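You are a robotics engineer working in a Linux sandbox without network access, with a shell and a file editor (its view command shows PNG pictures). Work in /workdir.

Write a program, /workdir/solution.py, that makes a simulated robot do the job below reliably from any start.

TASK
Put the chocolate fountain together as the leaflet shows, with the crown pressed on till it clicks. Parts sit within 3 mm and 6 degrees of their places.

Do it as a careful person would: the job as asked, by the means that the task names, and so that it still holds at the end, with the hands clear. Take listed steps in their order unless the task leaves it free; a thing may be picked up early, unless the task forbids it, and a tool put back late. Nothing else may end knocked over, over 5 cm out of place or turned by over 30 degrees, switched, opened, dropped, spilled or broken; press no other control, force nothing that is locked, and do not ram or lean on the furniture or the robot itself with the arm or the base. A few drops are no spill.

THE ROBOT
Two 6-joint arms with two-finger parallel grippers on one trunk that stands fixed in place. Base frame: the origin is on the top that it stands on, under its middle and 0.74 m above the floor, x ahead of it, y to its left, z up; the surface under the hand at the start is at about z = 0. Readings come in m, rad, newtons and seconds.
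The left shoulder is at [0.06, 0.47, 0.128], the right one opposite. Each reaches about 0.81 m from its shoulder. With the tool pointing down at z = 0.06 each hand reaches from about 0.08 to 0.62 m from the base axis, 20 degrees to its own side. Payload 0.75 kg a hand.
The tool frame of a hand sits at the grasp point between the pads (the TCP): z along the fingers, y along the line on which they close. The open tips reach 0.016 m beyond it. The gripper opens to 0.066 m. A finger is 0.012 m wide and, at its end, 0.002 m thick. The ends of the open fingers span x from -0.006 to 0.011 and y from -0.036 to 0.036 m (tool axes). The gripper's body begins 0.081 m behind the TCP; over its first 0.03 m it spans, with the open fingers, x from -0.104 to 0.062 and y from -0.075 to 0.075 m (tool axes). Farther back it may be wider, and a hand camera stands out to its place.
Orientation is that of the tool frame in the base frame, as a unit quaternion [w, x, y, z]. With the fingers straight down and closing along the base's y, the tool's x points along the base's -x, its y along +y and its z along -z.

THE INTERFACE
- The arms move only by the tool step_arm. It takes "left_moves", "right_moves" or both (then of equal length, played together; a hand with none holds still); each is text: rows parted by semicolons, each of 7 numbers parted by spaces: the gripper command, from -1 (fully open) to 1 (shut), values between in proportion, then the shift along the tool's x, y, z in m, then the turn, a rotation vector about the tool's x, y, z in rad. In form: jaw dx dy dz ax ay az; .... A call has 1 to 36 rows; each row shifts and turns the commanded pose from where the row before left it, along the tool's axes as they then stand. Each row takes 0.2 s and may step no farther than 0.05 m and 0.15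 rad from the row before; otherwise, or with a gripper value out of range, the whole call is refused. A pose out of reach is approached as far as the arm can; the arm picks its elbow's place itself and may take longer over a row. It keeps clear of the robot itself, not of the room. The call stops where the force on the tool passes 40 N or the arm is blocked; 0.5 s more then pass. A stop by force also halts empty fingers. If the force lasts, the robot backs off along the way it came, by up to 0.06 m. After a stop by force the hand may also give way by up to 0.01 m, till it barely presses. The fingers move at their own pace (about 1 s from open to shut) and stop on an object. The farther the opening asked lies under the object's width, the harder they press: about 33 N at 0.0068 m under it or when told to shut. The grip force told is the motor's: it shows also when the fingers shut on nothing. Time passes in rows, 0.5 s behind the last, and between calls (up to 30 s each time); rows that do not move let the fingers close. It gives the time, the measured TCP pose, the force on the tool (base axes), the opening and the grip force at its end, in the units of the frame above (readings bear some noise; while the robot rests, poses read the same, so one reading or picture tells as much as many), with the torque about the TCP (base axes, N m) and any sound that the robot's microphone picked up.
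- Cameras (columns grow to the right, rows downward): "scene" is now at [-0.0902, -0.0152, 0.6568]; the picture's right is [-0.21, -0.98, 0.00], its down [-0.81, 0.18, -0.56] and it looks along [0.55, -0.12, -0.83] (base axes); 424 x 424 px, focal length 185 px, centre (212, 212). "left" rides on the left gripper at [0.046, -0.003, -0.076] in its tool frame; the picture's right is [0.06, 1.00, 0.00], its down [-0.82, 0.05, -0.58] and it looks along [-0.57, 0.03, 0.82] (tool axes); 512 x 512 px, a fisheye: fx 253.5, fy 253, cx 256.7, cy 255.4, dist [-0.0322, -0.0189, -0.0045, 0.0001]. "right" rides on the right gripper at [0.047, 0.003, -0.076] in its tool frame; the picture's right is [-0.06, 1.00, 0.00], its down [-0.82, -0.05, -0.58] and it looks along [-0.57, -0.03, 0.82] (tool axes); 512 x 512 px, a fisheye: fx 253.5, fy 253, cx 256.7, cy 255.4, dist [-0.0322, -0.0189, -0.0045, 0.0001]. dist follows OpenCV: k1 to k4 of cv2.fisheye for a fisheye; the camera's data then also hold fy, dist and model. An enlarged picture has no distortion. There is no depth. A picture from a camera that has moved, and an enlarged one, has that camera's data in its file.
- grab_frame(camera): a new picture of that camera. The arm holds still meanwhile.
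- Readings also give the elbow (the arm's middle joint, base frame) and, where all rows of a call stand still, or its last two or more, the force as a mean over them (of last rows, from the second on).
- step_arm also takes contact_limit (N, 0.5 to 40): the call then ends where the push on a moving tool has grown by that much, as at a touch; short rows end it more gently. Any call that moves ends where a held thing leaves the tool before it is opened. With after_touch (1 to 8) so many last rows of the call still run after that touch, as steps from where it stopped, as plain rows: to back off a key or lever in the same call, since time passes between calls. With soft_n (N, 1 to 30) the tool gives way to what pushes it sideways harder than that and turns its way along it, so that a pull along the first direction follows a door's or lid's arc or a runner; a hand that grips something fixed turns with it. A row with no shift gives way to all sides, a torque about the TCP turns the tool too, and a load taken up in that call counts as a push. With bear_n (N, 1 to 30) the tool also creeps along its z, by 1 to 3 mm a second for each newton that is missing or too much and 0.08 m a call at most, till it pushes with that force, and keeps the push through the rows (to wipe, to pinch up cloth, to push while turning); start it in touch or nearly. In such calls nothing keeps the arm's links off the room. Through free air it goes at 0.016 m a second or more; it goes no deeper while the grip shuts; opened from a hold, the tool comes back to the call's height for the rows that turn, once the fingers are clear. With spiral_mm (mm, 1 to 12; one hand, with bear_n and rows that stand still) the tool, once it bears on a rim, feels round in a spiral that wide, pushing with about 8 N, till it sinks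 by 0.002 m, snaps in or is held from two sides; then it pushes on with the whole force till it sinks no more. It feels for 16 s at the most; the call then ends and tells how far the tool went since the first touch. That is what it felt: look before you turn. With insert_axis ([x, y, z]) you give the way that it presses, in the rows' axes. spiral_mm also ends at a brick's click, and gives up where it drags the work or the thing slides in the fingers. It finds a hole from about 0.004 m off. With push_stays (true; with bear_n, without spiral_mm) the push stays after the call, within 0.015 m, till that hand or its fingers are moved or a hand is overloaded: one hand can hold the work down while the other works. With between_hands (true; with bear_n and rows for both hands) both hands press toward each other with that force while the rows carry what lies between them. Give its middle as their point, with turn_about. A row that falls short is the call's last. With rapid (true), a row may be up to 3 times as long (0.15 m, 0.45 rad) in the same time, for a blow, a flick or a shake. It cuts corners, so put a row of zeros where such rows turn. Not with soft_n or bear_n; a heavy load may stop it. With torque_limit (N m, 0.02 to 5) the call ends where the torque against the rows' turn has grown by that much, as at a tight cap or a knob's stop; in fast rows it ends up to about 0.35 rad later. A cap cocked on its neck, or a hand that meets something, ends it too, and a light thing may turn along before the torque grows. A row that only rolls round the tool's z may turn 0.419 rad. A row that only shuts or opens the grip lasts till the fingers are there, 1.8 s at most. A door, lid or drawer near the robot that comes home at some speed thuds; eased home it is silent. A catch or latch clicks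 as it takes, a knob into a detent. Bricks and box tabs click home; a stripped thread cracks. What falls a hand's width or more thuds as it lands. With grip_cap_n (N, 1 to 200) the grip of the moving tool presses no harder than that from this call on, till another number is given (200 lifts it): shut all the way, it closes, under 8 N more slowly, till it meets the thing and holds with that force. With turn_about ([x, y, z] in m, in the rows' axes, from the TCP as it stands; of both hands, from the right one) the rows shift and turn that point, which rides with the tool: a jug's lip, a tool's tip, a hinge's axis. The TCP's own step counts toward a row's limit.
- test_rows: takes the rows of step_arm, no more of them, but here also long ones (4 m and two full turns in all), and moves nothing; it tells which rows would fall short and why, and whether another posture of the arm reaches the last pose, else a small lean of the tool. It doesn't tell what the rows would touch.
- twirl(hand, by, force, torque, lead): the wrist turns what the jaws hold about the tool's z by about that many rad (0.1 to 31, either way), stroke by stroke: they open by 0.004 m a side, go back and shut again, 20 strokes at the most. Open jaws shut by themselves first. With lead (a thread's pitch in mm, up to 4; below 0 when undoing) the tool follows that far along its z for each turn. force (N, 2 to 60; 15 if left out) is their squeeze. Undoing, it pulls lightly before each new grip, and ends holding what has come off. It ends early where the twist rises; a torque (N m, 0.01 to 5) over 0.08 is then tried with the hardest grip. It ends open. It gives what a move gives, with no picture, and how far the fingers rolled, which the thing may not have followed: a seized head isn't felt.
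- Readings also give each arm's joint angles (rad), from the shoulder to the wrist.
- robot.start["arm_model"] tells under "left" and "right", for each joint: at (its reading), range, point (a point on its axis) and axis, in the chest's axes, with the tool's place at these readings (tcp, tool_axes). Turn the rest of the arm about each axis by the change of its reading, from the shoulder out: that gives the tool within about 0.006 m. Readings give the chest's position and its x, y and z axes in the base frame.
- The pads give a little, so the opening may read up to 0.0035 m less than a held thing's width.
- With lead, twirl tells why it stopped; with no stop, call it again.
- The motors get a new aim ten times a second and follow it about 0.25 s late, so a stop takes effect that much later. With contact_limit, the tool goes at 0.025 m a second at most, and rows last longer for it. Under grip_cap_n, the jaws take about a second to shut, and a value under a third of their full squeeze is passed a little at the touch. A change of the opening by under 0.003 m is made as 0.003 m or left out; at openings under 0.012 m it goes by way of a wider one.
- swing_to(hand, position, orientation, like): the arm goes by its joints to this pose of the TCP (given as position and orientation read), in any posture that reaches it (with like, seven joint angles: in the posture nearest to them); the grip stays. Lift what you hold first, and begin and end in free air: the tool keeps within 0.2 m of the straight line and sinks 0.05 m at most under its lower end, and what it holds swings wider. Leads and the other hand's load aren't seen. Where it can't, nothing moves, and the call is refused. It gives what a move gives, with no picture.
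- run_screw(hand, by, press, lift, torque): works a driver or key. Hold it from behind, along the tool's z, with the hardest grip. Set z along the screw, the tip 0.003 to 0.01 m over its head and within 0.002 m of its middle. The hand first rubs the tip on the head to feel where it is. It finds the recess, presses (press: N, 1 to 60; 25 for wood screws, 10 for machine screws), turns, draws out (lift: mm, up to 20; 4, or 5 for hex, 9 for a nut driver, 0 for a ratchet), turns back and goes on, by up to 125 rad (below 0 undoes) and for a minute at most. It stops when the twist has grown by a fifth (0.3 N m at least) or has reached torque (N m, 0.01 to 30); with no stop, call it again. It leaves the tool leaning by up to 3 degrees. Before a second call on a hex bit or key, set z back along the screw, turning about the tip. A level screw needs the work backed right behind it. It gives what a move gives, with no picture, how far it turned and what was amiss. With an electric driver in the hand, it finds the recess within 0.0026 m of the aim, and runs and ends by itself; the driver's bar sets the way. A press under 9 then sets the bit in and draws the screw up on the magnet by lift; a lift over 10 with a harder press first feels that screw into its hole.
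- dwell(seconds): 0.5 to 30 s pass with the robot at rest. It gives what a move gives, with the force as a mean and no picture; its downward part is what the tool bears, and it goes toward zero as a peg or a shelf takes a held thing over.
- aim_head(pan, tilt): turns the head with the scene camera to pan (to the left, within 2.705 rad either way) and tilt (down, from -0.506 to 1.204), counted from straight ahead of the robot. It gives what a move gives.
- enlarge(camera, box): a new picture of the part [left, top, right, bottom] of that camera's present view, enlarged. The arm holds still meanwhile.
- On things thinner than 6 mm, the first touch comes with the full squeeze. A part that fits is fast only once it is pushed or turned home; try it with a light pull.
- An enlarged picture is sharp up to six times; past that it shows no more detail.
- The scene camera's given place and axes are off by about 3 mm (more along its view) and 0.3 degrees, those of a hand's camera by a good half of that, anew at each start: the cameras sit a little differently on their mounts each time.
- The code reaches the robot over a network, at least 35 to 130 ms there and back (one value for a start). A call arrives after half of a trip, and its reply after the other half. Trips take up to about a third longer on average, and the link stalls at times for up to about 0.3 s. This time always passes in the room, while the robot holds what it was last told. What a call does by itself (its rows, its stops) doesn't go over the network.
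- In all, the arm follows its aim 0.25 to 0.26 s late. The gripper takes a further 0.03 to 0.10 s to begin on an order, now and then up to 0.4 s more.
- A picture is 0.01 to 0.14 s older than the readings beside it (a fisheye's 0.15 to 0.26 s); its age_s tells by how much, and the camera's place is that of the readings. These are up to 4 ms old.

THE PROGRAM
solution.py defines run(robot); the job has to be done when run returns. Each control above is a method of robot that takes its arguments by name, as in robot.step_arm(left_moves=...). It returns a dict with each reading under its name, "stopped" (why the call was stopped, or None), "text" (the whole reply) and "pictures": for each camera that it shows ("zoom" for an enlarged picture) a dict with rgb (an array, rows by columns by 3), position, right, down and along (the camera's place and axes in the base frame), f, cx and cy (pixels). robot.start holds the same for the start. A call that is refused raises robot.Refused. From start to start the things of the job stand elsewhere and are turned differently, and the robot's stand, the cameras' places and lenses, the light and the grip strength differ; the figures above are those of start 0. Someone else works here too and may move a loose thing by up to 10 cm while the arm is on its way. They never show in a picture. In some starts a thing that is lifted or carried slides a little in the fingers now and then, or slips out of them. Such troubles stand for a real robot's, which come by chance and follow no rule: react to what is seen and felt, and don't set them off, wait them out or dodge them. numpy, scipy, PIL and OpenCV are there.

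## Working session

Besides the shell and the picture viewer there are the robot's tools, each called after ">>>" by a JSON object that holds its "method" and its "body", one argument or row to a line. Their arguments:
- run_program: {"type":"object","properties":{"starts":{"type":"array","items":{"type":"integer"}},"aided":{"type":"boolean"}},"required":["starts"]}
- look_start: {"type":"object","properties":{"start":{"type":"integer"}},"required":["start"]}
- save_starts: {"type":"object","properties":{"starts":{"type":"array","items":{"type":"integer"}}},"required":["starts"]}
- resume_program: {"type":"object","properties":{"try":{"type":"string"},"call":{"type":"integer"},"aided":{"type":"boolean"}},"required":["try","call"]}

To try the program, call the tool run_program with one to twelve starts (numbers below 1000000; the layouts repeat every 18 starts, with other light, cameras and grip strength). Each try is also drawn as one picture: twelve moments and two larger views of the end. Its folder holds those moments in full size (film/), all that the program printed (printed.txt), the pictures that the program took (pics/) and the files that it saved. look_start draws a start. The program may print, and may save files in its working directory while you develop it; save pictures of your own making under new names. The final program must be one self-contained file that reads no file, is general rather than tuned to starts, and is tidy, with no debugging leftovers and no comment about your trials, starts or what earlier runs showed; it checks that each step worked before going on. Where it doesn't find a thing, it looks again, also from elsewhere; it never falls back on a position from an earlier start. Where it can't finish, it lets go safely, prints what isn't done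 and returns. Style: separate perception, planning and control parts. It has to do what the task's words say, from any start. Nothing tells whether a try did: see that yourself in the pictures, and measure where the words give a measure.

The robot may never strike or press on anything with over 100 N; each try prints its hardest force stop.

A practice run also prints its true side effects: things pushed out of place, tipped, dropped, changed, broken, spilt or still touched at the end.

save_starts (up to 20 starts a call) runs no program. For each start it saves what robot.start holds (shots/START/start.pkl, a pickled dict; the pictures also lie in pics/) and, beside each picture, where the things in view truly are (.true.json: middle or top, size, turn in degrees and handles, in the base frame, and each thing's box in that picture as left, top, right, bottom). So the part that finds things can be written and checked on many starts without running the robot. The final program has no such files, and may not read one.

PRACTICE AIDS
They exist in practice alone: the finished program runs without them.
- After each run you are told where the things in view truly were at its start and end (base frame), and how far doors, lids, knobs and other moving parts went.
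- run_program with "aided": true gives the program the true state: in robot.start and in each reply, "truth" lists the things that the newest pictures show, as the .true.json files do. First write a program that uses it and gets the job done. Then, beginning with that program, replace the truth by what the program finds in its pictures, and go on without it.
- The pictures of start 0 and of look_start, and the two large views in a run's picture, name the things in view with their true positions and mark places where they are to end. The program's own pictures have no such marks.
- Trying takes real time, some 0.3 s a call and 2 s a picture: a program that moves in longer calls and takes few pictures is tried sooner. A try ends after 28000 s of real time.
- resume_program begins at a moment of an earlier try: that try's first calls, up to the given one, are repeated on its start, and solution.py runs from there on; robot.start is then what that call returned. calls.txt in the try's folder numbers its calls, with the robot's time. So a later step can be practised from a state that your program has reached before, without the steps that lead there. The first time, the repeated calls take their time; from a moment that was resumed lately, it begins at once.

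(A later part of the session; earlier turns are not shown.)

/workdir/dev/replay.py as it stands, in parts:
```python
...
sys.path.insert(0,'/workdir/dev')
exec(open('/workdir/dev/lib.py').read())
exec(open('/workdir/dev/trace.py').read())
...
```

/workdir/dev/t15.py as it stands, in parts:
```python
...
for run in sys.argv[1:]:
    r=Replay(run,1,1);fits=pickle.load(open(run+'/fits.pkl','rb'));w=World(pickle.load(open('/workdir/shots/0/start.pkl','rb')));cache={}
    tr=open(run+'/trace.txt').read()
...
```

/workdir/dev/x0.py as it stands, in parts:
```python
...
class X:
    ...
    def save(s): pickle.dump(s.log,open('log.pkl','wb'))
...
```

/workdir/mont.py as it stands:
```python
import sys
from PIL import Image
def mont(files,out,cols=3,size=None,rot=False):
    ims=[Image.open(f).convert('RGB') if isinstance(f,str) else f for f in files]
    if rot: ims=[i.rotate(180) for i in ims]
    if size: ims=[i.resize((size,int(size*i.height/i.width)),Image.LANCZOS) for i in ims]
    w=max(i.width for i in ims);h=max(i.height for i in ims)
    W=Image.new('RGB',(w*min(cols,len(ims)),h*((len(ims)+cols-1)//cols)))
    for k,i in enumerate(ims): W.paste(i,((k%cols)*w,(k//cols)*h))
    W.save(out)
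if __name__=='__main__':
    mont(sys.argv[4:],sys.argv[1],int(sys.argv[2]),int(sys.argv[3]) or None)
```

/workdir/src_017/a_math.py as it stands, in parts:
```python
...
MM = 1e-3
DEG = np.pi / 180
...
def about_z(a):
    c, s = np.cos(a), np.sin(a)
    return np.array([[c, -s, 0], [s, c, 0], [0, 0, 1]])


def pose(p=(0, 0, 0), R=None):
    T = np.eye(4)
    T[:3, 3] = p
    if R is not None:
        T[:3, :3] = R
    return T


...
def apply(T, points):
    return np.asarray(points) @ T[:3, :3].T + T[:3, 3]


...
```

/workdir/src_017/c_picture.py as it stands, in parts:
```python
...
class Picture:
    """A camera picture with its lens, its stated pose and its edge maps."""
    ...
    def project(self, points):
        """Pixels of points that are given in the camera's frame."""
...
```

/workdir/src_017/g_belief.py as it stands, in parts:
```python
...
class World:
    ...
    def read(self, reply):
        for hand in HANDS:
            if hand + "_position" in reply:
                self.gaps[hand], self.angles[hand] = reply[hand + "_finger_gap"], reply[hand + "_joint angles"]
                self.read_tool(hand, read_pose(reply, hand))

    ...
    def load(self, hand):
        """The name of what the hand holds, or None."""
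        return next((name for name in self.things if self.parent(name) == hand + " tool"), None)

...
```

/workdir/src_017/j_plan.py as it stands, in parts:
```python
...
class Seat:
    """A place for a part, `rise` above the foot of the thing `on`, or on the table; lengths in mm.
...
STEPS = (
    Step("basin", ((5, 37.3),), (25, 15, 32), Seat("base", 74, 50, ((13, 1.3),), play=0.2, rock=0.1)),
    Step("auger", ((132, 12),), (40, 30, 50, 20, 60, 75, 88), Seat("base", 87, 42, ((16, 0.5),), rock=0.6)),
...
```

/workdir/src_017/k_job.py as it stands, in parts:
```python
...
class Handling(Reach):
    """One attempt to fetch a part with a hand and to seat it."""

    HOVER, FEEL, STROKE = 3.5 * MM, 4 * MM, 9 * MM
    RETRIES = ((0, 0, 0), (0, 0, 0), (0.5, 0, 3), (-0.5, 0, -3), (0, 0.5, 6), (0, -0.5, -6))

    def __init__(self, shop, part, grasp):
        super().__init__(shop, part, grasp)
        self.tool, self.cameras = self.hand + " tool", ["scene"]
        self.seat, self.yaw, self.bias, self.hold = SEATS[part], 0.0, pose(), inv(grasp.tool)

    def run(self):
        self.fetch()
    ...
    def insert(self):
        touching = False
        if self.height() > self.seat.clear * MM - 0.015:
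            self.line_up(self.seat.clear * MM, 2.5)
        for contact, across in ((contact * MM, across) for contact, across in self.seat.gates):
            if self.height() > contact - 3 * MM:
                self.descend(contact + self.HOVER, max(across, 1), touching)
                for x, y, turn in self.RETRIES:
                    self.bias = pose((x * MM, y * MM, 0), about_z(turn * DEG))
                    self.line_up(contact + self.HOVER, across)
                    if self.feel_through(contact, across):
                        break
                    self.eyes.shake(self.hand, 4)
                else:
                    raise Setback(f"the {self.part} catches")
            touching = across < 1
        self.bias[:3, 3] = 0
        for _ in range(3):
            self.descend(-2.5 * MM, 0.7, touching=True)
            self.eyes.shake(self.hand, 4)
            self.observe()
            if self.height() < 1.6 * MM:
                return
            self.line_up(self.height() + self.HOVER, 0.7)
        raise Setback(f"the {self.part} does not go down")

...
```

```bash
cd /workdir; grep -H "SETBACK" runs/01[458]_*/trace.txt | sed 's/runs.//;s/.trace.txt//' | cut -c1-100 | grep -v "left the\|stopped in row"; ls runs/018_start101/pics | head -30; cat runs/018_start101/pics/010_zoom.json 2>/dev/null | head -30; sed -n 1,30p dev/lib.py
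```

```text
014_start1:[659] SETBACK the guide catches
014_start4:[243] SETBACK the large tier is not where it was
014_start6:[379] SETBACK the middle tier is not where it was
015_start11:[233] SETBACK the large tier is not where it was
015_start12:[253] SETBACK the large tier is not where it was
015_start14:[51] SETBACK the basin is not where it was
015_start14:[459] SETBACK the tower catches
015_start16:[380] SETBACK the small tier is not where it was
015_start25:[161] SETBACK the fingers have not got the tower
015_start25:[195] SETBACK the fingers have not got the tower
018_start105:[171] SETBACK the tower cannot be set down as it is held
018_start109:[117] SETBACK the basin does not go down
000_left.json
000_left.png
000_right.json
000_right.png
000_scene.json
000_scene.png
008_scene.json
008_scene.png
009_zoom.json
009_zoom.png
010_zoom.json
010_zoom.png
011_zoom.json
011_zoom.png
012_zoom.json
012_zoom.png
013_zoom.json
013_zoom.png
014_zoom.json
014_zoom.png
015_zoom.json
015_zoom.png
016_zoom.json
016_zoom.png
017_zoom.json
017_zoom.png
018_zoom.json
018_zoom.png
019_zoom.json
019_zoom.png
{"position": [-0.0937, 0.0001, 0.6513], "right": [0.0016, -1.0, 0.0], "down": [-0.8685, -0.0014, -0.4958], "along": [0.4957, 0.0008, -0.8685], "f": 763.1, "cx": 424.0, "cy": 736.0, "age_s": 0.043}import sys,os,glob,json,pickle,time
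sys.path.insert(0,'/workdir')
from PIL import Image
from mont import mont
for _f in sorted(glob.glob('/workdir/src/[a-z]_*.py')): exec(compile(open(_f).read(),_f,'exec'),globals())
np.set_printoptions(precision=2,suppress=True,linewidth=200)
TN={'base':'fountain base','guide':'auger guide','block':'drying peg'}
def truths(layout):
    T={}
    for f in glob.glob(f'/workdir/shots/{layout%18}/pics/*.true.json'):
        for t in json.load(open(f))['things']: T[t['name']]=t
    return T
def true_pose(t):
    R=about_z((t['yaw']+(90 if t['name']=='leaflet' else 0))*DEG)
    return pose(np.array(t['centre'])*(1,1,0)+UP*t['foot_top_z'][0],R)
def draw(P,outlines,size=512,gamma=0.7):
    k=size/P.size[0];im=cv2.resize((255*(P.rgb/255.)**gamma).astype(np.uint8),None,fx=k,fy=k,interpolation=cv2.INTER_CUBIC)
    for o in outlines:
        if o is None or not len(o): continue
        off,w=o.snap(o.grain)
        for u,ww in zip(o.pixels,w): cv2.circle(im,tuple(np.rint(((u+0.5)*k-0.5)*8).astype(int)),7,(0,255,0) if ww>0.2 else (255,0,0),-1,cv2.LINE_AA,3)
    return Image.fromarray(im)
def as_data(rgb,stated,focal,centre):
    return dict(rgb=rgb,position=stated[:3,3],right=stated[:3,0],down=stated[:3,1],along=stated[:3,2],f=focal[0],cx=centre[0]+.5,cy=centre[1]+.5)
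```

```bash
cd /workdir; cat > dev/leaf.py <<'E'
exec(open('/workdir/dev/lib.py').read())
runs={}
for d in sorted(glob.glob('/workdir/runs/01[458]_*')): runs[int(d.split('start')[1])%18]=d
ims=[]
for k in sorted(runs):
    d=runs[k];F=[f for f in pickle.load(open(d+'/fits.pkl','rb')) if f['name']=='leaflet' and f['camera']=='scene']
    if not F: print(k,'none');continue
    f=F[0];n=f['n'];p=d+'/pics/%03d_zoom'%n
    data=json.load(open(p+'.json'));data['rgb']=np.array(Image.open(p+'.png').convert('RGB'));P=Picture(data)
    c=np.array([(56,210,264),(56,-210,264),(-95.5,-210,2),(-95.5,210,2)])*MM
    u=P.project(apply(f['M'],c)).astype(np.float32);W,H=330,236
    im=cv2.warpPerspective(P.rgb,cv2.getPerspectiveTransform(u,np.float32([(0,0),(W,0),(W,H),(0,H)])),(W,H),flags=cv2.INTER_AREA)
    cv2.putText(im,str(k),(W-30,18),0,.6,(255,0,0),2);ims.append(im)
while len(ims)%5: ims.append(ims[0]*0)
Image.fromarray(np.vstack([np.hstack(ims[i:i+5]) for i in range(0,len(ims),5)])).save('/workdir/pics/leaflets.png')
E
OPENBLAS_NUM_THREADS=1 python dev/leaf.py
```

```text
(no output)
```

View /workdir/pics/leaflets.png

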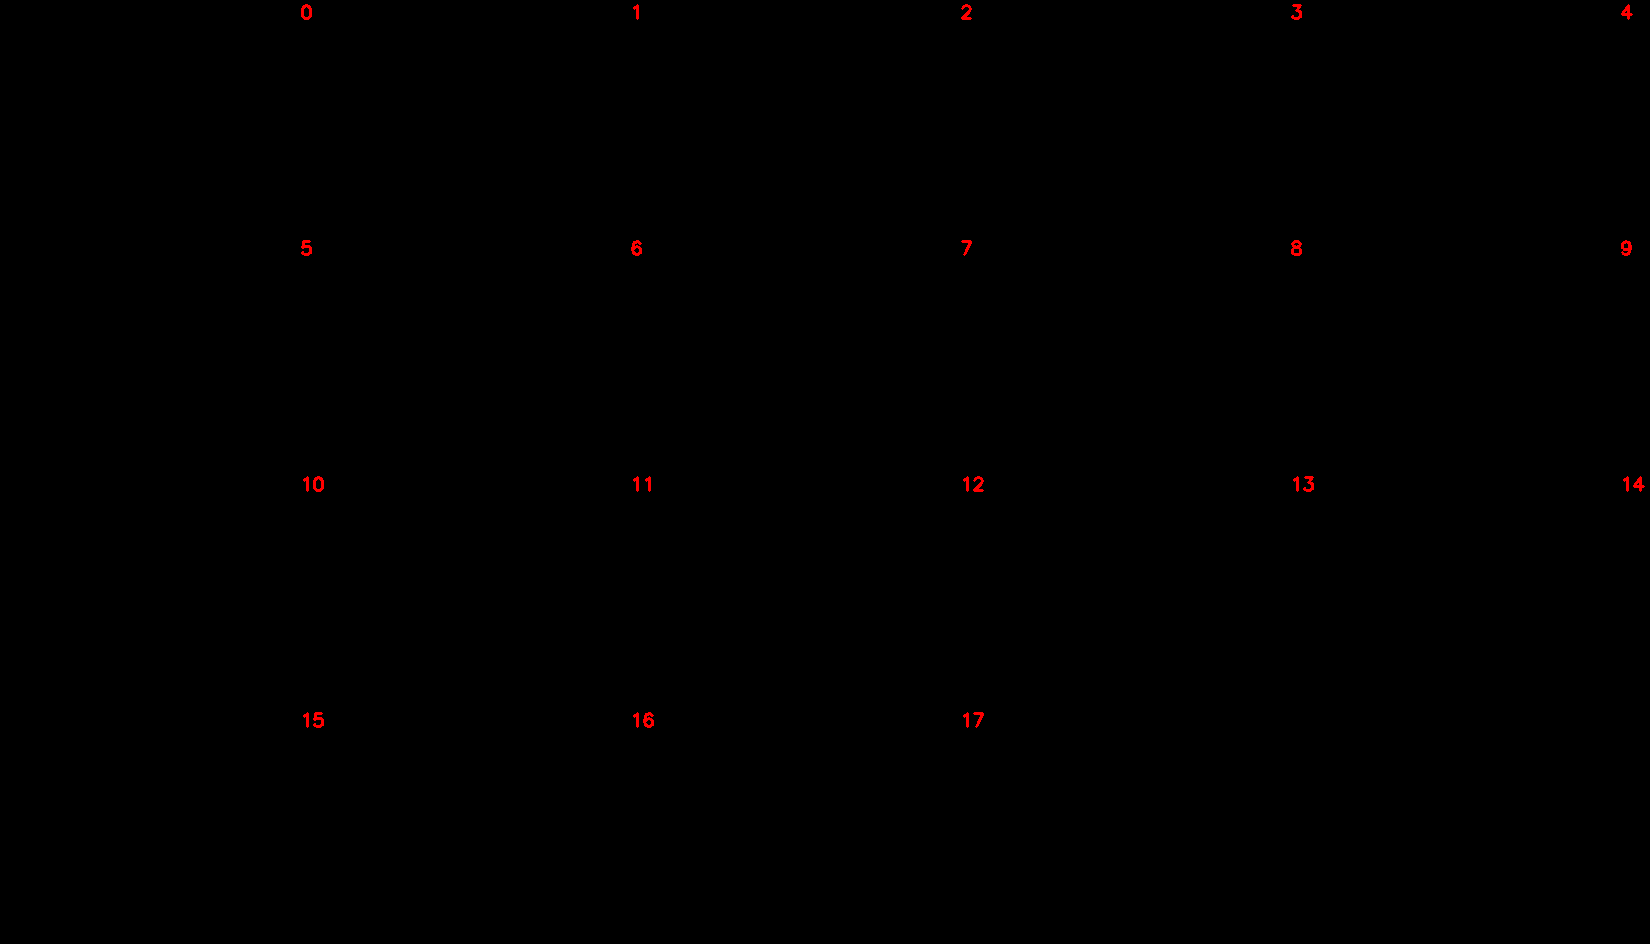

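```bash
cd /workdir; sed -n 20,26p runs/018_start101/calls.txt | cut -c1-100; grep -m3 leaflet runs/018_start101/trace.txt | cut -c1-100; sed -i "s/n=f\['n'\];p=/n=f['n']+int(sys.argv[1]);p=/" dev/leaf.py; ls runs/018_start101/pics | grep png | sed -n 18,30p | tr '\n' ' '; OPENBLAS_NUM_THREADS=1 python dev/leaf.py 1; python -c "
from PIL import Image;import numpy as np;print(np.array(Image.open('/workdir/pics/leaflets.png')).mean())"
```

```text
20 26.0 s enlarge
21 39.3 s enlarge
22 42.0 s enlarge
23 44.6 s enlarge
24 46.9 s enlarge
25 61.8 s enlarge
26 62.8 s enlarge
[20]       fit scene leaflet  sup 0.85 len 1340 weak 0.79 share 1.00 surprise 1.7 scale 0.9 [ 1.    
[20]       fit scene leaflet  sup 0.55 len 1340 weak 0.35 share 1.00 surprise 1.5 scale 0.9 [ 1.18  
[20]       fit scene leaflet  sup 0.52 len 1340 weak 0.31 share 1.00 surprise 1.7 scale 0.9 [ 3.43  
023_zoom.png 024_zoom.png 026_zoom.png 027_zoom.png 029_zoom.png 030_zoom.png 032_zoom.png 033_zoom.png 034_zoom.png 035_zoom.png 037_zoom.png 038_zoom.png 039_zoom.png 0.11487223934257833Traceback (most recent call last):
  File "/workdir/dev/leaf.py", line 9, in <module>
    data=json.load(open(p+'.json'));data['rgb']=np.array(Image.open(p+'.png').convert('RGB'));P=Picture(data)
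                   ~~~~^^^^^^^^^^^
FileNotFoundError: [Errno 2] No such file or directory: '/workdir/runs/018_start108/pics/022_zoom.json'
```

```bash
cd /workdir; cat > /tmp/t.py <<'E'
exec(open('/workdir/dev/lib.py').read())
d='/workdir/runs/018_start101'
F=[f for f in pickle.load(open(d+'/fits.pkl','rb')) if f['name']=='leaflet']
print([(f['n'],f['camera']) for f in F][:4])
L=pickle.load(open(d+'/log.pkl','rb'))
for n in (21,22,23,24): print(n,L[n-1]['kw'],{k:(v['f'],v['cx']) for k,v in L[n-1]['cams'].items()},[json.load(open(g))['cx'] for g in glob.glob(d+'/pics/%03d_zoom.json'%n)])
print(sorted(os.listdir(d+'/pics'))[-4:],len(os.listdir(d+'/pics')))
E
python /tmp/t.py
```

```text
[(21, 'scene'), (33, 'scene'), (95, 'scene'), (149, 'scene')]
21 {'camera': 'scene', 'box': [103, 61, 217, 175]} {'zoom': (709.5, 405.4)} [56.5]
22 {'camera': 'scene', 'box': [261, 182, 321, 242]} {'zoom': (1348.1, -346.3)} []
23 {'camera': 'scene', 'box': [292, 142, 352, 202]} {'zoom': (1348.1, -565.3)} [487.6]
24 {'camera': 'scene', 'box': [152, 139, 212, 199]} {'zoom': (1348.1, 424.0)} [405.4]
['688_zoom.json', '688_zoom.png', '689_zoom.json', '689_zoom.png'] 638
```

```bash
cd /workdir; python - <<'E'
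s=open('dev/leaf.py').read()
s=s.replace("n=f['n']+int(sys.argv[1]);p=d+'/pics/%03d_zoom'%n","z=pickle.load(open(d+'/log.pkl','rb'))[f['n']-1]['cams']['zoom'];p=[g[:-5] for g in sorted(glob.glob(d+'/pics/*_zoom.json')) if abs(json.load(open(g))['cx']-z['cx'])+abs(json.load(open(g))['cy']-z['cy'])<.2][0]")
open('dev/leaf.py','w').write(s)
E
OPENBLAS_NUM_THREADS=1 python dev/leaf.py
```

```text
(no output)
```

View /workdir/pics/leaflets.png

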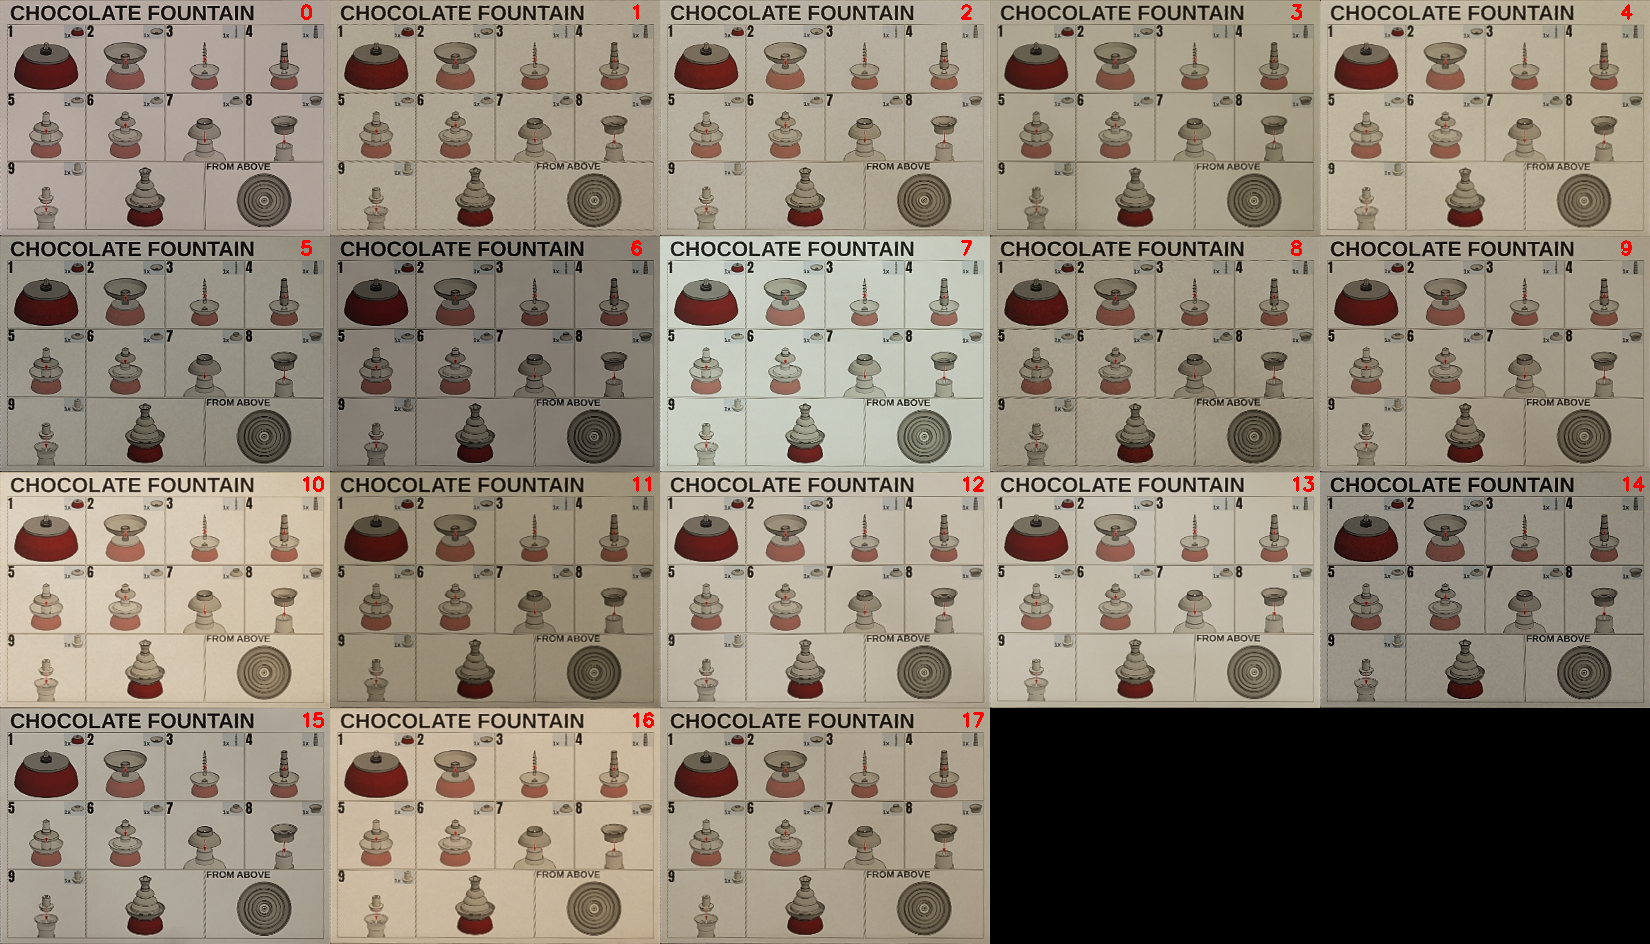

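```bash
cd /workdir; cp -r src src_018; python - <<'E'
p='src/j_plan.py';s=open(p).read()
old='Seat("base", 74, 50, ((13, 1.3),), play=0.2, rock=0.1)';new='Seat("base", 74, 50, ((9.5, 1),), play=0.2, rock=0.1)'
assert old in s;open(p,'w').write(s.replace(old,new))
p='src/k_job.py';s=open(p).read()
for old,new in (("RETRIES = ((0, 0, 0), (0, 0, 0), (0.5, 0, 3), (-0.5, 0, -3), (0, 0.5, 6), (0, -0.5, -6))","RETRIES = ((0, 0, 0), (0, 0, 0), (1, 0, 3), (-1, 0, -3), (0, 1, 6), (0, -1, -6))"),
 ("self.bias = pose((x * MM, y * MM, 0), about_z(turn * DEG))","self.bias = pose(np.array([x, y, 0]) * min(across, 1) * MM, about_z(turn * DEG))")):
    assert old in s;s=s.replace(old,new)
open(p,'w').write(s)
E
./build.sh dev/trace.py
```

```text
2507 solution.py
```

>>> {"method": "run_program", "body": {
  "starts": [113,114,115,116,117,118,119,120,121,122,123,124],
  "aided": false
}}

```text
start 113: the program ran to its end; ended at 1135 s after 630 calls; force stops 0; side effects: none; picture: runs/019_start113/film.png
truly, at the start (base frame, m): fountain base middle [0.26, -0.096, 0.052], turned 96.0 degrees; basin middle [0.285, 0.112, 0.018], turned -92.0 degrees; auger middle [0.542, -0.24, 0.098], turned -88.0 degrees; tower middle [0.445, -0.115, 0.083], turned 70.0 degrees; large tier middle [0.21, -0.324, 0.018], turned 168.0 degrees; middle tier middle [0.483, -0.388, 0.018], turned 18.0 degrees; small tier middle [0.454, 0.015, 0.018], turned 12.0 degrees; auger guide middle [0.37, 0.284, 0.017], turned -43.0 degrees; crown middle [0.481, 0.188, 0.011], turned 116.0 degrees; drying peg middle [0.542, -0.24, 0.015], turned -88.0 degrees; leaflet middle [0.67, 0.17, 0.133], turned -90.0 degrees
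truly, at the end (base frame, m): fountain base middle [0.26, -0.096, 0.052], turned 96.0 degrees; basin middle [0.26, -0.096, 0.092], turned -80.0 degrees; auger middle [0.26, -0.095, 0.171], turned -85.0 degrees; tower middle [0.26, -0.095, 0.16], turned 68.0 degrees; large tier middle [0.26, -0.095, 0.125], turned 116.0 degrees; middle tier middle [0.26, -0.095, 0.161], turned -39.0 degrees; small tier middle [0.26, -0.095, 0.197], turned -14.0 degrees; auger guide middle [0.26, -0.095, 0.255], turned 170.0 degrees; crown middle [0.26, -0.095, 0.246], turned -28.0 degrees
The fountain is put together.
[336] SETBACK the right arm stopped short: stopped in row 7 (right hand): the held thing left the tool; the co
[544] SOUND heard: snap
[630] END t 2268 cpu 309

start 114: the program ran to its end; ended at 1021 s after 579 calls; force stops 0; side effects: none; picture: runs/019_start114/film.png
truly, at the start (base frame, m): fountain base middle [0.209, -0.041, 0.052], turned -90.0 degrees; basin middle [0.125, 0.227, 0.018], turned -127.0 degrees; auger middle [0.438, -0.201, 0.098], turned -77.0 degrees; tower middle [0.447, -0.313, 0.083], turned 138.0 degrees; large tier middle [0.269, -0.237, 0.018], turned -90.0 degrees; middle tier middle [0.305, -0.432, 0.018], turned -57.0 degrees; small tier middle [0.393, -0.022, 0.018], turned -159.0 degrees; auger guide middle [0.355, 0.437, 0.017], turned -164.0 degrees; crown middle [0.314, 0.228, 0.011], turned -174.0 degrees; drying peg middle [0.438, -0.201, 0.015], turned -77.0 degrees; leaflet middle [0.612, 0.247, 0.133], turned -89.0 degrees
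truly, at the end (base frame, m): fountain base middle [0.209, -0.041, 0.052], turned -90.0 degrees; basin middle [0.209, -0.041, 0.092], turned -177.0 degrees; auger middle [0.209, -0.04, 0.171], turned 2.0 degrees; tower middle [0.209, -0.041, 0.16], turned -96.0 degrees; large tier middle [0.209, -0.041, 0.125], turned -148.0 degrees; middle tier middle [0.209, -0.041, 0.161], turned 100.0 degrees; small tier middle [0.209, -0.041, 0.197], turned -152.0 degrees; auger guide middle [0.209, -0.041, 0.255], turned 49.0 degrees; crown middle [0.209, -0.041, 0.246], turned 64.0 degrees
The fountain is put together.
[494] SOUND heard: snap
[579] END t 2105 cpu 291

start 115: the program ran to its end; ended at 991 s after 560 calls; force stops 0; side effects: none; picture: runs/019_start115/film.png
truly, at the start (base frame, m): fountain base middle [0.296, -0.085, 0.052], turned 87.0 degrees; basin middle [0.23, 0.149, 0.018], turned -72.0 degrees; auger middle [0.433, -0.264, 0.098], turned -84.0 degrees; tower middle [0.315, -0.574, 0.083], turned 20.0 degrees; large tier middle [0.215, -0.347, 0.018], turned -116.0 degrees; middle tier middle [0.595, -0.369, 0.018], turned -96.0 degrees; small tier middle [0.487, -0.073, 0.018], turned 108.0 degrees; auger guide middle [0.299, 0.347, 0.017], turned 106.0 degrees; crown middle [0.395, 0.362, 0.011], turned 66.0 degrees; drying peg middle [0.433, -0.264, 0.015], turned -84.0 degrees
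truly, at the end (base frame, m): fountain base middle [0.296, -0.085, 0.052], turned 87.0 degrees; basin middle [0.296, -0.085, 0.092], turned -54.0 degrees; auger middle [0.295, -0.085, 0.171], turned -89.0 degrees; tower middle [0.296, -0.085, 0.16], turned 169.0 degrees; large tier middle [0.296, -0.085, 0.125], turned 28.0 degrees; middle tier middle [0.296, -0.085, 0.161], turned -17.0 degrees; small tier middle [0.296, -0.085, 0.197], turned 108.0 degrees; auger guide middle [0.296, -0.085, 0.255], turned -45.0 degrees; crown middle [0.296, -0.085, 0.246], turned -108.0 degrees; drying peg middle [0.432, -0.265, 0.015], turned -84.0 degrees
The fountain is put together.
[499] SOUND heard: snap
[560] END t 1948 cpu 256

start 116: the program ran to its end; ended at 1032 s after 591 calls; force stops 0; side effects: none; picture: runs/019_start116/film.png
truly, at the start (base frame, m): fountain base middle [0.215, -0.056, 0.052], turned -95.0 degrees; basin middle [0.172, 0.152, 0.018], turned 175.0 degrees; auger middle [0.301, -0.215, 0.098], turned -82.0 degrees; tower middle [0.382, -0.091, 0.083], turned -7.0 degrees; large tier middle [0.078, -0.243, 0.018], turned 81.0 degrees; middle tier middle [0.548, -0.309, 0.018], turned 155.0 degrees; small tier middle [0.371, 0.01, 0.018], turned 0.0 degrees; auger guide middle [0.323, 0.219, 0.017], turned 44.0 degrees; crown middle [0.187, 0.321, 0.011], turned -122.0 degrees; drying peg middle [0.301, -0.215, 0.015], turned -82.0 degrees; leaflet middle [0.52, 0.288, 0.133], turned -96.0 degrees
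truly, at the end (base frame, m): fountain base middle [0.215, -0.056, 0.052], turned -95.0 degrees; basin middle [0.215, -0.056, 0.092], turned -176.0 degrees; auger middle [0.215, -0.056, 0.171], turned -96.0 degrees; tower middle [0.216, -0.056, 0.16], turned -16.0 degrees; large tier middle [0.216, -0.056, 0.125], turned 65.0 degrees; middle tier middle [0.216, -0.056, 0.161], turned -68.0 degrees; small tier middle [0.216, -0.056, 0.197], turned -63.0 degrees; auger guide middle [0.216, -0.056, 0.255], turned -60.0 degrees; crown middle [0.216, -0.056, 0.246], turned 86.0 degrees; leaflet middle [0.52, 0.288, 0.133], turned -96.0 degrees
The fountain is put together.
[505] SOUND heard: snap
[521] SETBACK the guide is not where it was
[591] END t 2120 cpu 309

start 117: the program ran to its end; ended at 1036 s after 589 calls; force stops 0; side effects: none; picture: runs/019_start117/film.png
truly, at the start (base frame, m): fountain base middle [0.259, -0.037, 0.052], turned -85.0 degrees; basin middle [0.223, 0.221, 0.018], turned -98.0 degrees; auger middle [0.374, -0.214, 0.098], turned -121.0 degrees; tower middle [0.329, -0.327, 0.083], turned -180.0 degrees; large tier middle [0.12, -0.261, 0.018], turned 114.0 degrees; middle tier middle [0.385, -0.452, 0.018], turned 88.0 degrees; small tier middle [0.412, -0.004, 0.018], turned 88.0 degrees; auger guide middle [0.321, 0.416, 0.017], turned 142.0 degrees; crown middle [0.395, 0.323, 0.011], turned -62.0 degrees; drying peg middle [0.374, -0.214, 0.015], turned -121.0 degrees; leaflet middle [0.605, 0.201, 0.133], turned -88.0 degrees
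truly, at the end (base frame, m): fountain base middle [0.259, -0.037, 0.052], turned -85.0 degrees; basin middle [0.259, -0.037, 0.092], turned 171.0 degrees; auger middle [0.259, -0.036, 0.171], turned -83.0 degrees; tower middle [0.259, -0.037, 0.16], turned -82.0 degrees; large tier middle [0.259, -0.037, 0.125], turned 121.0 degrees; middle tier middle [0.259, -0.037, 0.161], turned -88.0 degrees; small tier middle [0.259, -0.037, 0.197], turned 129.0 degrees; auger guide middle [0.26, -0.037, 0.255], turned 16.0 degrees; crown middle [0.259, -0.037, 0.246], turned 166.0 degrees
The fountain is put together.
[527] SOUND heard: snap
[589] END t 2035 cpu 269

start 118: the program ran to its end; ended at 1077 s after 602 calls; force stops 0; side effects: none; picture: runs/019_start118/film.png
truly, at the start (base frame, m): fountain base middle [0.296, -0.088, 0.052], turned -86.0 degrees; basin middle [0.284, 0.129, 0.018], turned -1.0 degrees; auger middle [0.49, -0.233, 0.098], turned -68.0 degrees; tower middle [0.575, -0.364, 0.083], turned -97.0 degrees; large tier middle [0.274, -0.303, 0.018], turned -122.0 degrees; middle tier middle [0.449, -0.555, 0.018], turned -113.0 degrees; small tier middle [0.498, -0.04, 0.018], turned 9.0 degrees; auger guide middle [0.509, 0.241, 0.017], turned 57.0 degrees; crown middle [0.317, 0.35, 0.011], turned 23.0 degrees; leaflet middle [0.67, 0.17, 0.133], turned -90.0 degrees; drying peg middle [0.49, -0.233, 0.015], turned -68.0 degrees
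truly, at the end (base frame, m): fountain base middle [0.203, -0.107, 0.052], turned -87.0 degrees; basin middle [0.203, -0.107, 0.092], turned -87.0 degrees; tower middle [0.203, -0.107, 0.16], turned 47.0 degrees; large tier middle [0.203, -0.107, 0.125], turned 147.0 degrees; middle tier middle [0.203, -0.107, 0.161], turned 66.0 degrees; small tier middle [0.203, -0.107, 0.197], turned -48.0 degrees; auger guide middle [0.203, -0.107, 0.255], turned -102.0 degrees; crown middle [0.203, -0.107, 0.246], turned -138.0 degrees
The fountain is put together.
[43] SETBACK something has been moved
[536] SOUND heard: snap
[602] END t 2134 cpu 308

start 119: the program ran to its end; ended at 987 s after 579 calls; force stops 0; side effects: none; picture: runs/019_start119/film.png
truly, at the start (base frame, m): fountain base middle [0.299, -0.087, 0.052], turned 119.0 degrees; basin middle [0.291, 0.149, 0.018], turned -97.0 degrees; auger middle [0.484, -0.209, 0.098], turned -75.0 degrees; tower middle [0.509, -0.034, 0.083], turned -17.0 degrees; large tier middle [0.273, -0.307, 0.018], turned -78.0 degrees; middle tier middle [0.477, -0.489, 0.018], turned -123.0 degrees; small tier middle [0.491, 0.131, 0.018], turned 88.0 degrees; auger guide middle [0.288, 0.321, 0.017], turned -8.0 degrees; crown middle [0.366, 0.322, 0.011], turned 142.0 degrees; drying peg middle [0.484, -0.209, 0.015], turned -75.0 degrees; leaflet middle [0.663, 0.204, 0.133], turned -88.0 degrees
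truly, at the end (base frame, m): fountain base middle [0.299, -0.087, 0.052], turned 119.0 degrees; basin middle [0.299, -0.087, 0.092], turned -71.0 degrees; tower middle [0.299, -0.087, 0.16], turned -48.0 degrees; large tier middle [0.299, -0.087, 0.125], turned -138.0 degrees; middle tier middle [0.299, -0.087, 0.161], turned 13.0 degrees; small tier middle [0.299, -0.087, 0.197], turned 106.0 degrees; auger guide middle [0.299, -0.088, 0.255], turned 42.0 degrees; crown middle [0.299, -0.087, 0.246], turned 180.0 degrees
The fountain is put together.
[308] SETBACK the middle tier is not where it was
[518] SOUND heard: snap
[579] END t 1968 cpu 287

start 120: the program ran to its end; ended at 960 s after 562 calls; force stops 0; side effects: none; picture: runs/019_start120/film.png
truly, at the start (base frame, m): fountain base middle [0.166, -0.011, 0.052], turned 94.0 degrees; basin middle [0.12, 0.205, 0.018], turned -93.0 degrees; auger middle [0.393, -0.133, 0.098], turned -113.0 degrees; tower middle [0.31, -0.252, 0.083], turned -157.0 degrees; large tier middle [0.076, -0.21, 0.018], turned -100.0 degrees; middle tier middle [0.493, -0.362, 0.018], turned 72.0 degrees; small tier middle [0.342, 0.128, 0.018], turned 19.0 degrees; auger guide middle [0.283, 0.314, 0.017], turned 84.0 degrees; crown middle [0.264, 0.444, 0.011], turned -101.0 degrees; drying peg middle [0.393, -0.133, 0.015], turned -113.0 degrees; leaflet middle [0.535, 0.293, 0.133], turned -91.0 degrees
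truly, at the end (base frame, m): fountain base middle [0.166, -0.011, 0.052], turned 94.0 degrees; basin middle [0.165, -0.011, 0.092], turned -161.0 degrees; auger middle [0.166, -0.011, 0.171], turned -90.0 degrees; tower middle [0.165, -0.011, 0.16], turned 157.0 degrees; large tier middle [0.165, -0.01, 0.125], turned -178.0 degrees; middle tier middle [0.165, -0.011, 0.161], turned 100.0 degrees; small tier middle [0.165, -0.011, 0.197], turned -2.0 degrees; auger guide middle [0.166, -0.011, 0.255], turned -46.0 degrees; crown middle [0.165, -0.011, 0.246], turned 111.0 degrees; leaflet middle [0.535, 0.293, 0.133], turned -91.0 degrees
The fountain is put together.
[498] SOUND heard: snap
[562] END t 1901 cpu 261

start 121: the program ran to its end; ended at 1056 s after 622 calls; force stops 0; side effects: none; picture: runs/019_start121/film.png
truly, at the start (base frame, m): fountain base middle [0.314, -0.126, 0.052], turned -95.0 degrees; basin middle [0.256, 0.094, 0.018], turned -83.0 degrees; auger middle [0.523, -0.243, 0.098], turned -106.0 degrees; tower middle [0.503, -0.404, 0.083], turned 80.0 degrees; large tier middle [0.359, -0.34, 0.018], turned 77.0 degrees; middle tier middle [0.338, -0.548, 0.018], turned -66.0 degrees; small tier middle [0.442, 0.069, 0.018], turned 2.0 degrees; auger guide middle [0.446, 0.182, 0.017], turned -111.0 degrees; crown middle [0.221, 0.334, 0.011], turned -151.0 degrees; drying peg middle [0.523, -0.243, 0.015], turned -106.0 degrees; leaflet middle [0.67, 0.12, 0.133], turned -90.0 degrees
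truly, at the end (base frame, m): fountain base middle [0.314, -0.126, 0.052], turned -95.0 degrees; basin middle [0.314, -0.126, 0.092], turned -72.0 degrees; tower middle [0.315, -0.126, 0.16], turned 59.0 degrees; large tier middle [0.315, -0.126, 0.125], turned 39.0 degrees; middle tier middle [0.315, -0.126, 0.161], turned -78.0 degrees; small tier middle [0.315, -0.126, 0.197], turned 49.0 degrees; auger guide middle [0.314, -0.125, 0.255], turned -74.0 degrees; crown middle [0.315, -0.126, 0.246], turned 48.0 degrees
The fountain is put together.
[312] SETBACK the right arm stopped short: stopped in row 6 (right hand): the held thing left the tool; the co
[521] SOUND heard: snap
[622] END t 2173 cpu 302

start 122: the program ran to its end; ended at 990 s after 569 calls; force stops 0; side effects: none; picture: runs/019_start122/film.png
truly, at the start (base frame, m): fountain base middle [0.298, -0.094, 0.052], turned -83.0 degrees; basin middle [0.205, 0.141, 0.018], turned 83.0 degrees; auger middle [0.492, -0.221, 0.098], turned -99.0 degrees; tower middle [0.603, -0.256, 0.083], turned -160.0 degrees; large tier middle [0.237, -0.302, 0.018], turned -63.0 degrees; middle tier middle [0.402, -0.506, 0.018], turned -112.0 degrees; small tier middle [0.435, 0.185, 0.018], turned -114.0 degrees; auger guide middle [0.38, 0.362, 0.017], turned -85.0 degrees; crown middle [0.25, 0.395, 0.011], turned -105.0 degrees; drying peg middle [0.492, -0.221, 0.015], turned -99.0 degrees; leaflet middle [0.664, 0.117, 0.133], turned -90.0 degrees
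truly, at the end (base frame, m): fountain base middle [0.298, -0.094, 0.052], turned -83.0 degrees; basin middle [0.298, -0.095, 0.092], turned 92.0 degrees; tower middle [0.299, -0.095, 0.16], turned -87.0 degrees; large tier middle [0.299, -0.095, 0.125], turned 52.0 degrees; middle tier middle [0.299, -0.095, 0.161], turned 50.0 degrees; small tier middle [0.299, -0.095, 0.197], turned 91.0 degrees; auger guide middle [0.299, -0.095, 0.255], turned 108.0 degrees; crown middle [0.299, -0.095, 0.246], turned 78.0 degrees
The fountain is put together.
[372] SETBACK the small tier is not where it was
[506] SOUND heard: snap
[569] END t 1953 cpu 258

start 123: the program ran to its end; ended at 978 s after 584 calls; force stops 0; side effects: none; picture: runs/019_start123/film.png
truly, at the start (base frame, m): fountain base middle [0.246, 0.109, 0.052], turned 7.0 degrees; basin middle [0.304, 0.342, 0.018], turned 16.0 degrees; auger middle [0.498, -0.079, 0.098], turned -111.0 degrees; tower middle [0.46, -0.262, 0.083], turned 176.0 degrees; large tier middle [0.195, -0.157, 0.018], turned -89.0 degrees; middle tier middle [0.209, -0.361, 0.018], turned 125.0 degrees; small tier middle [0.414, 0.075, 0.018], turned -167.0 degrees; auger guide middle [0.478, 0.315, 0.017], turned -145.0 degrees; crown middle [0.415, 0.174, 0.011], turned 97.0 degrees; drying peg middle [0.498, -0.079, 0.015], turned -111.0 degrees; leaflet middle [0.62, 0.32, 0.133], turned -90.0 degrees
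truly, at the end (base frame, m): fountain base middle [0.246, 0.109, 0.052], turned 7.0 degrees; basin middle [0.247, 0.109, 0.092], turned -66.0 degrees; auger middle [0.247, 0.109, 0.171], turned -85.0 degrees; tower middle [0.247, 0.109, 0.16], turned -39.0 degrees; large tier middle [0.247, 0.109, 0.125], turned -73.0 degrees; middle tier middle [0.247, 0.109, 0.161], turned -78.0 degrees; small tier middle [0.247, 0.109, 0.197], turned -101.0 degrees; auger guide middle [0.247, 0.109, 0.255], turned -161.0 degrees; crown middle [0.247, 0.109, 0.246], turned 111.0 degrees
The fountain is put together.
[323] SETBACK the middle tier is not where it was
[520] SOUND heard: snap
[584] END t 1963 cpu 265

start 124: the program ran to its end; ended at 979 s after 585 calls; force stops 0; side effects: none; picture: runs/019_start124/film.png
truly, at the start (base frame, m): fountain base middle [0.288, -0.041, 0.052], turned -108.0 degrees; basin middle [0.27, 0.183, 0.018], turned 87.0 degrees; auger middle [0.524, -0.207, 0.098], turned -88.0 degrees; tower middle [0.544, -0.102, 0.083], turned 107.0 degrees; large tier middle [0.369, -0.283, 0.018], turned -86.0 degrees; middle tier middle [0.379, -0.459, 0.018], turned 59.0 degrees; small tier middle [0.475, 0.078, 0.018], turned -156.0 degrees; auger guide middle [0.465, 0.322, 0.017], turned 149.0 degrees; crown middle [0.196, 0.338, 0.011], turned 70.0 degrees; drying peg middle [0.524, -0.207, 0.015], turned -88.0 degrees; leaflet middle [0.661, 0.226, 0.133], turned -89.0 degrees
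truly, at the end (base frame, m): fountain base middle [0.288, -0.041, 0.052], turned -108.0 degrees; basin middle [0.289, -0.041, 0.092], turned 1.0 degrees; auger middle [0.289, -0.041, 0.171], turned -108.0 degrees; tower middle [0.289, -0.041, 0.16], turned 130.0 degrees; large tier middle [0.289, -0.041, 0.125], turned -101.0 degrees; middle tier middle [0.289, -0.041, 0.161], turned 11.0 degrees; small tier middle [0.289, -0.041, 0.197], turned -115.0 degrees; auger guide middle [0.289, -0.041, 0.255], turned 59.0 degrees; crown middle [0.289, -0.041, 0.246], turned -88.0 degrees
The fountain is put together.
[448] SETBACK the crown is not where it was
[522] SOUND heard: snap
[585] END t 2007 cpu 280
```

```bash
cd /workdir; cp -r src src_019; for s in $(seq 113 124); do echo "$s: $(grep GATE runs/019_start$s/trace.txt | grep False | sed 's/.*GATE//;s/False//' | sort | uniq -c | tr '\n' ';' | tr -s ' ') pushes $(grep -c PUSH runs/019_start$s/trace.txt) $(grep 'fetch guide' runs/019_start$s/trace.txt | cut -d' ' -f5-9 | tr '\n' ' ')"; done; grep -h "SEARCH" runs/019_start*/trace.txt | cut -c1-120
```

```text
113:  2 guide 8.0 ; 1 tower 178.0 ; pushes 4 left tips 26 tilt 45 
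114:  2 guide 8.0 ; pushes 4 left tips 19 tilt 35 
115:  pushes 4 left tips 26 tilt 45 
116:  pushes 5 left tips 19 tilt 35 left tips 19 tilt 35 
117:  pushes 4 left tips 19 tilt 35 
118:  pushes 5 left tips 26 tilt 45 
119:  1 crown 7.6 ; pushes 4 left tips 26 tilt 45 
120:  pushes 4 left tips 19 tilt 35 
121:  4 guide 8.0 ; pushes 4 left tips 26 tilt 55 
122:  pushes 4 left tips 26 tilt 45 
123:  pushes 5 left tips 19 tilt 35 
124:  1 small tier 44.0 ; pushes 4 left tips 19 tilt 35 
[355] SEARCH scene middle tier [ 0.28 -0.59  0.68 -0.19] True [ 484.27 -387.16   -0.03] lean 0 on None cpu 11
[535] SEARCH scene guide [0.12 0.02 0.52 0.42] True [240.8  197.56   0.  ] lean 0 on None cpu 1
[62] SEARCH scene base [ 0.1  -0.29  0.5   0.11] True [ 202.87 -105.33   -0.02] lean 0 on None cpu 3
[323] SEARCH scene middle tier [ 0.28 -0.69  0.68 -0.29] True [ 405.15 -424.48   -0.02] lean 0 on None cpu 2
[331] SEARCH scene middle tier [ 0.14 -0.7   0.54 -0.35] True [ 338.48 -547.45   -0.02] lean 0 on None cpu 13
[386] SEARCH scene small tier [ 0.24 -0.02  0.64  0.38] True [480.03 262.2   -0.03] lean 0 on None cpu 1
[337] SEARCH scene middle tier [ 0.01 -0.56  0.41 -0.16] True [ 288.13 -304.67   -0.01] lean 0 on None cpu 1
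[462] SEARCH scene crown [-0.    0.14  0.4   0.54] True [251.13 404.38   0.02] lean 0 on None cpu 2
```

```bash
cd /workdir; awk -F'[][]' '$2>=566' runs/019_start121/trace.txt | grep "OBS\|stroke\|GATE\|RESULT\|==" | cut -c1-100 | head -48
```

```text
[566]    stroke 13.0 [ 0.04 -0.32 14.12  0.    0.18 -0.47]
[567]   GATE guide 17.0 True
[568]    stroke 11.5 [ 1.21  0.96 12.88  0.37 -0.11 -0.32]
[571]   OBS guide True off [ 1.07  0.02 13.29  0.39 -0.12 -0.26] sd [0.14 0.14 0.12 0.22 0.22] on le
[573]    stroke 4.0 [ 0.25 -0.88  5.79 -0.01  0.05 -0.73]
[574]   GATE guide 8.0 False
[577]   OBS guide True off [-0.12 -1.03  6.9   0.23 -0.07 -0.67] sd [0.14 0.14 0.12 0.23 0.23] on le
[580]    stroke 4.0 [ 0.18 -0.61  7.04 -0.23  0.02 -0.59]
[581]    stroke 3.0 [ 0.56 -1.37  6.76 -0.48 -0.04 -0.47]
[582]    stroke 2.8 [ 0.82  0.34  5.92 -0.17 -0.3  -0.5 ]
[583]   GATE guide 8.0 False
[586]   OBS guide True off [ 0.1  -1.48  7.17 -0.16 -0.44 -3.43] sd [0.14 0.14 0.12 0.23 0.23] on le
[590]    stroke 4.0 [ 0.95 -0.67  5.63 -0.    0.04 -2.97]
[591]   GATE guide 8.0 False
[594]   OBS guide True off [ 1.21  0.02  6.41  0.06 -0.15  3.09] sd [0.14 0.14 0.12 0.23 0.24] on le
[598]    stroke 4.0 [ 0.45 -0.84  6.85 -0.17 -0.16  2.56]
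[599]    stroke 2.9 [ 0.45 -0.84  6.85 -0.17 -0.16  2.56]
[600]    stroke 2.9 [ 0.14 -0.85  6.87 -0.18 -0.01  2.48]
[601]    stroke 2.9 [-0.18 -1.    6.77 -0.27 -0.42  2.24]
[601]   GATE guide 8.0 False
[604]   OBS guide True off [ 0.02 -2.76  7.83 -0.11 -0.44 -6.82] sd [0.14 0.14 0.12 0.23 0.22] on le
[607]    stroke 4.0 [ 0.62 -0.45  5.71  0.1   0.34  0.43]
[608]   GATE guide 8.0 True
[609]    stroke -2.5 [ 1.59 -0.38 -0.53 -0.32 -0.26  0.68]
[612]   OBS guide True off [ 0.44 -0.41  0.26 -0.13 -0.37  0.7 ] sd [0.15 0.15 0.13 0.25 0.27] on le
[612] == let_go guide  t 2148
[618] RESULT guide [ 0.23 -0.38 -0.01] lean 0.1 None None None
[622] == inspect guide True [ 0.38 -0.02  0.1 ]
```

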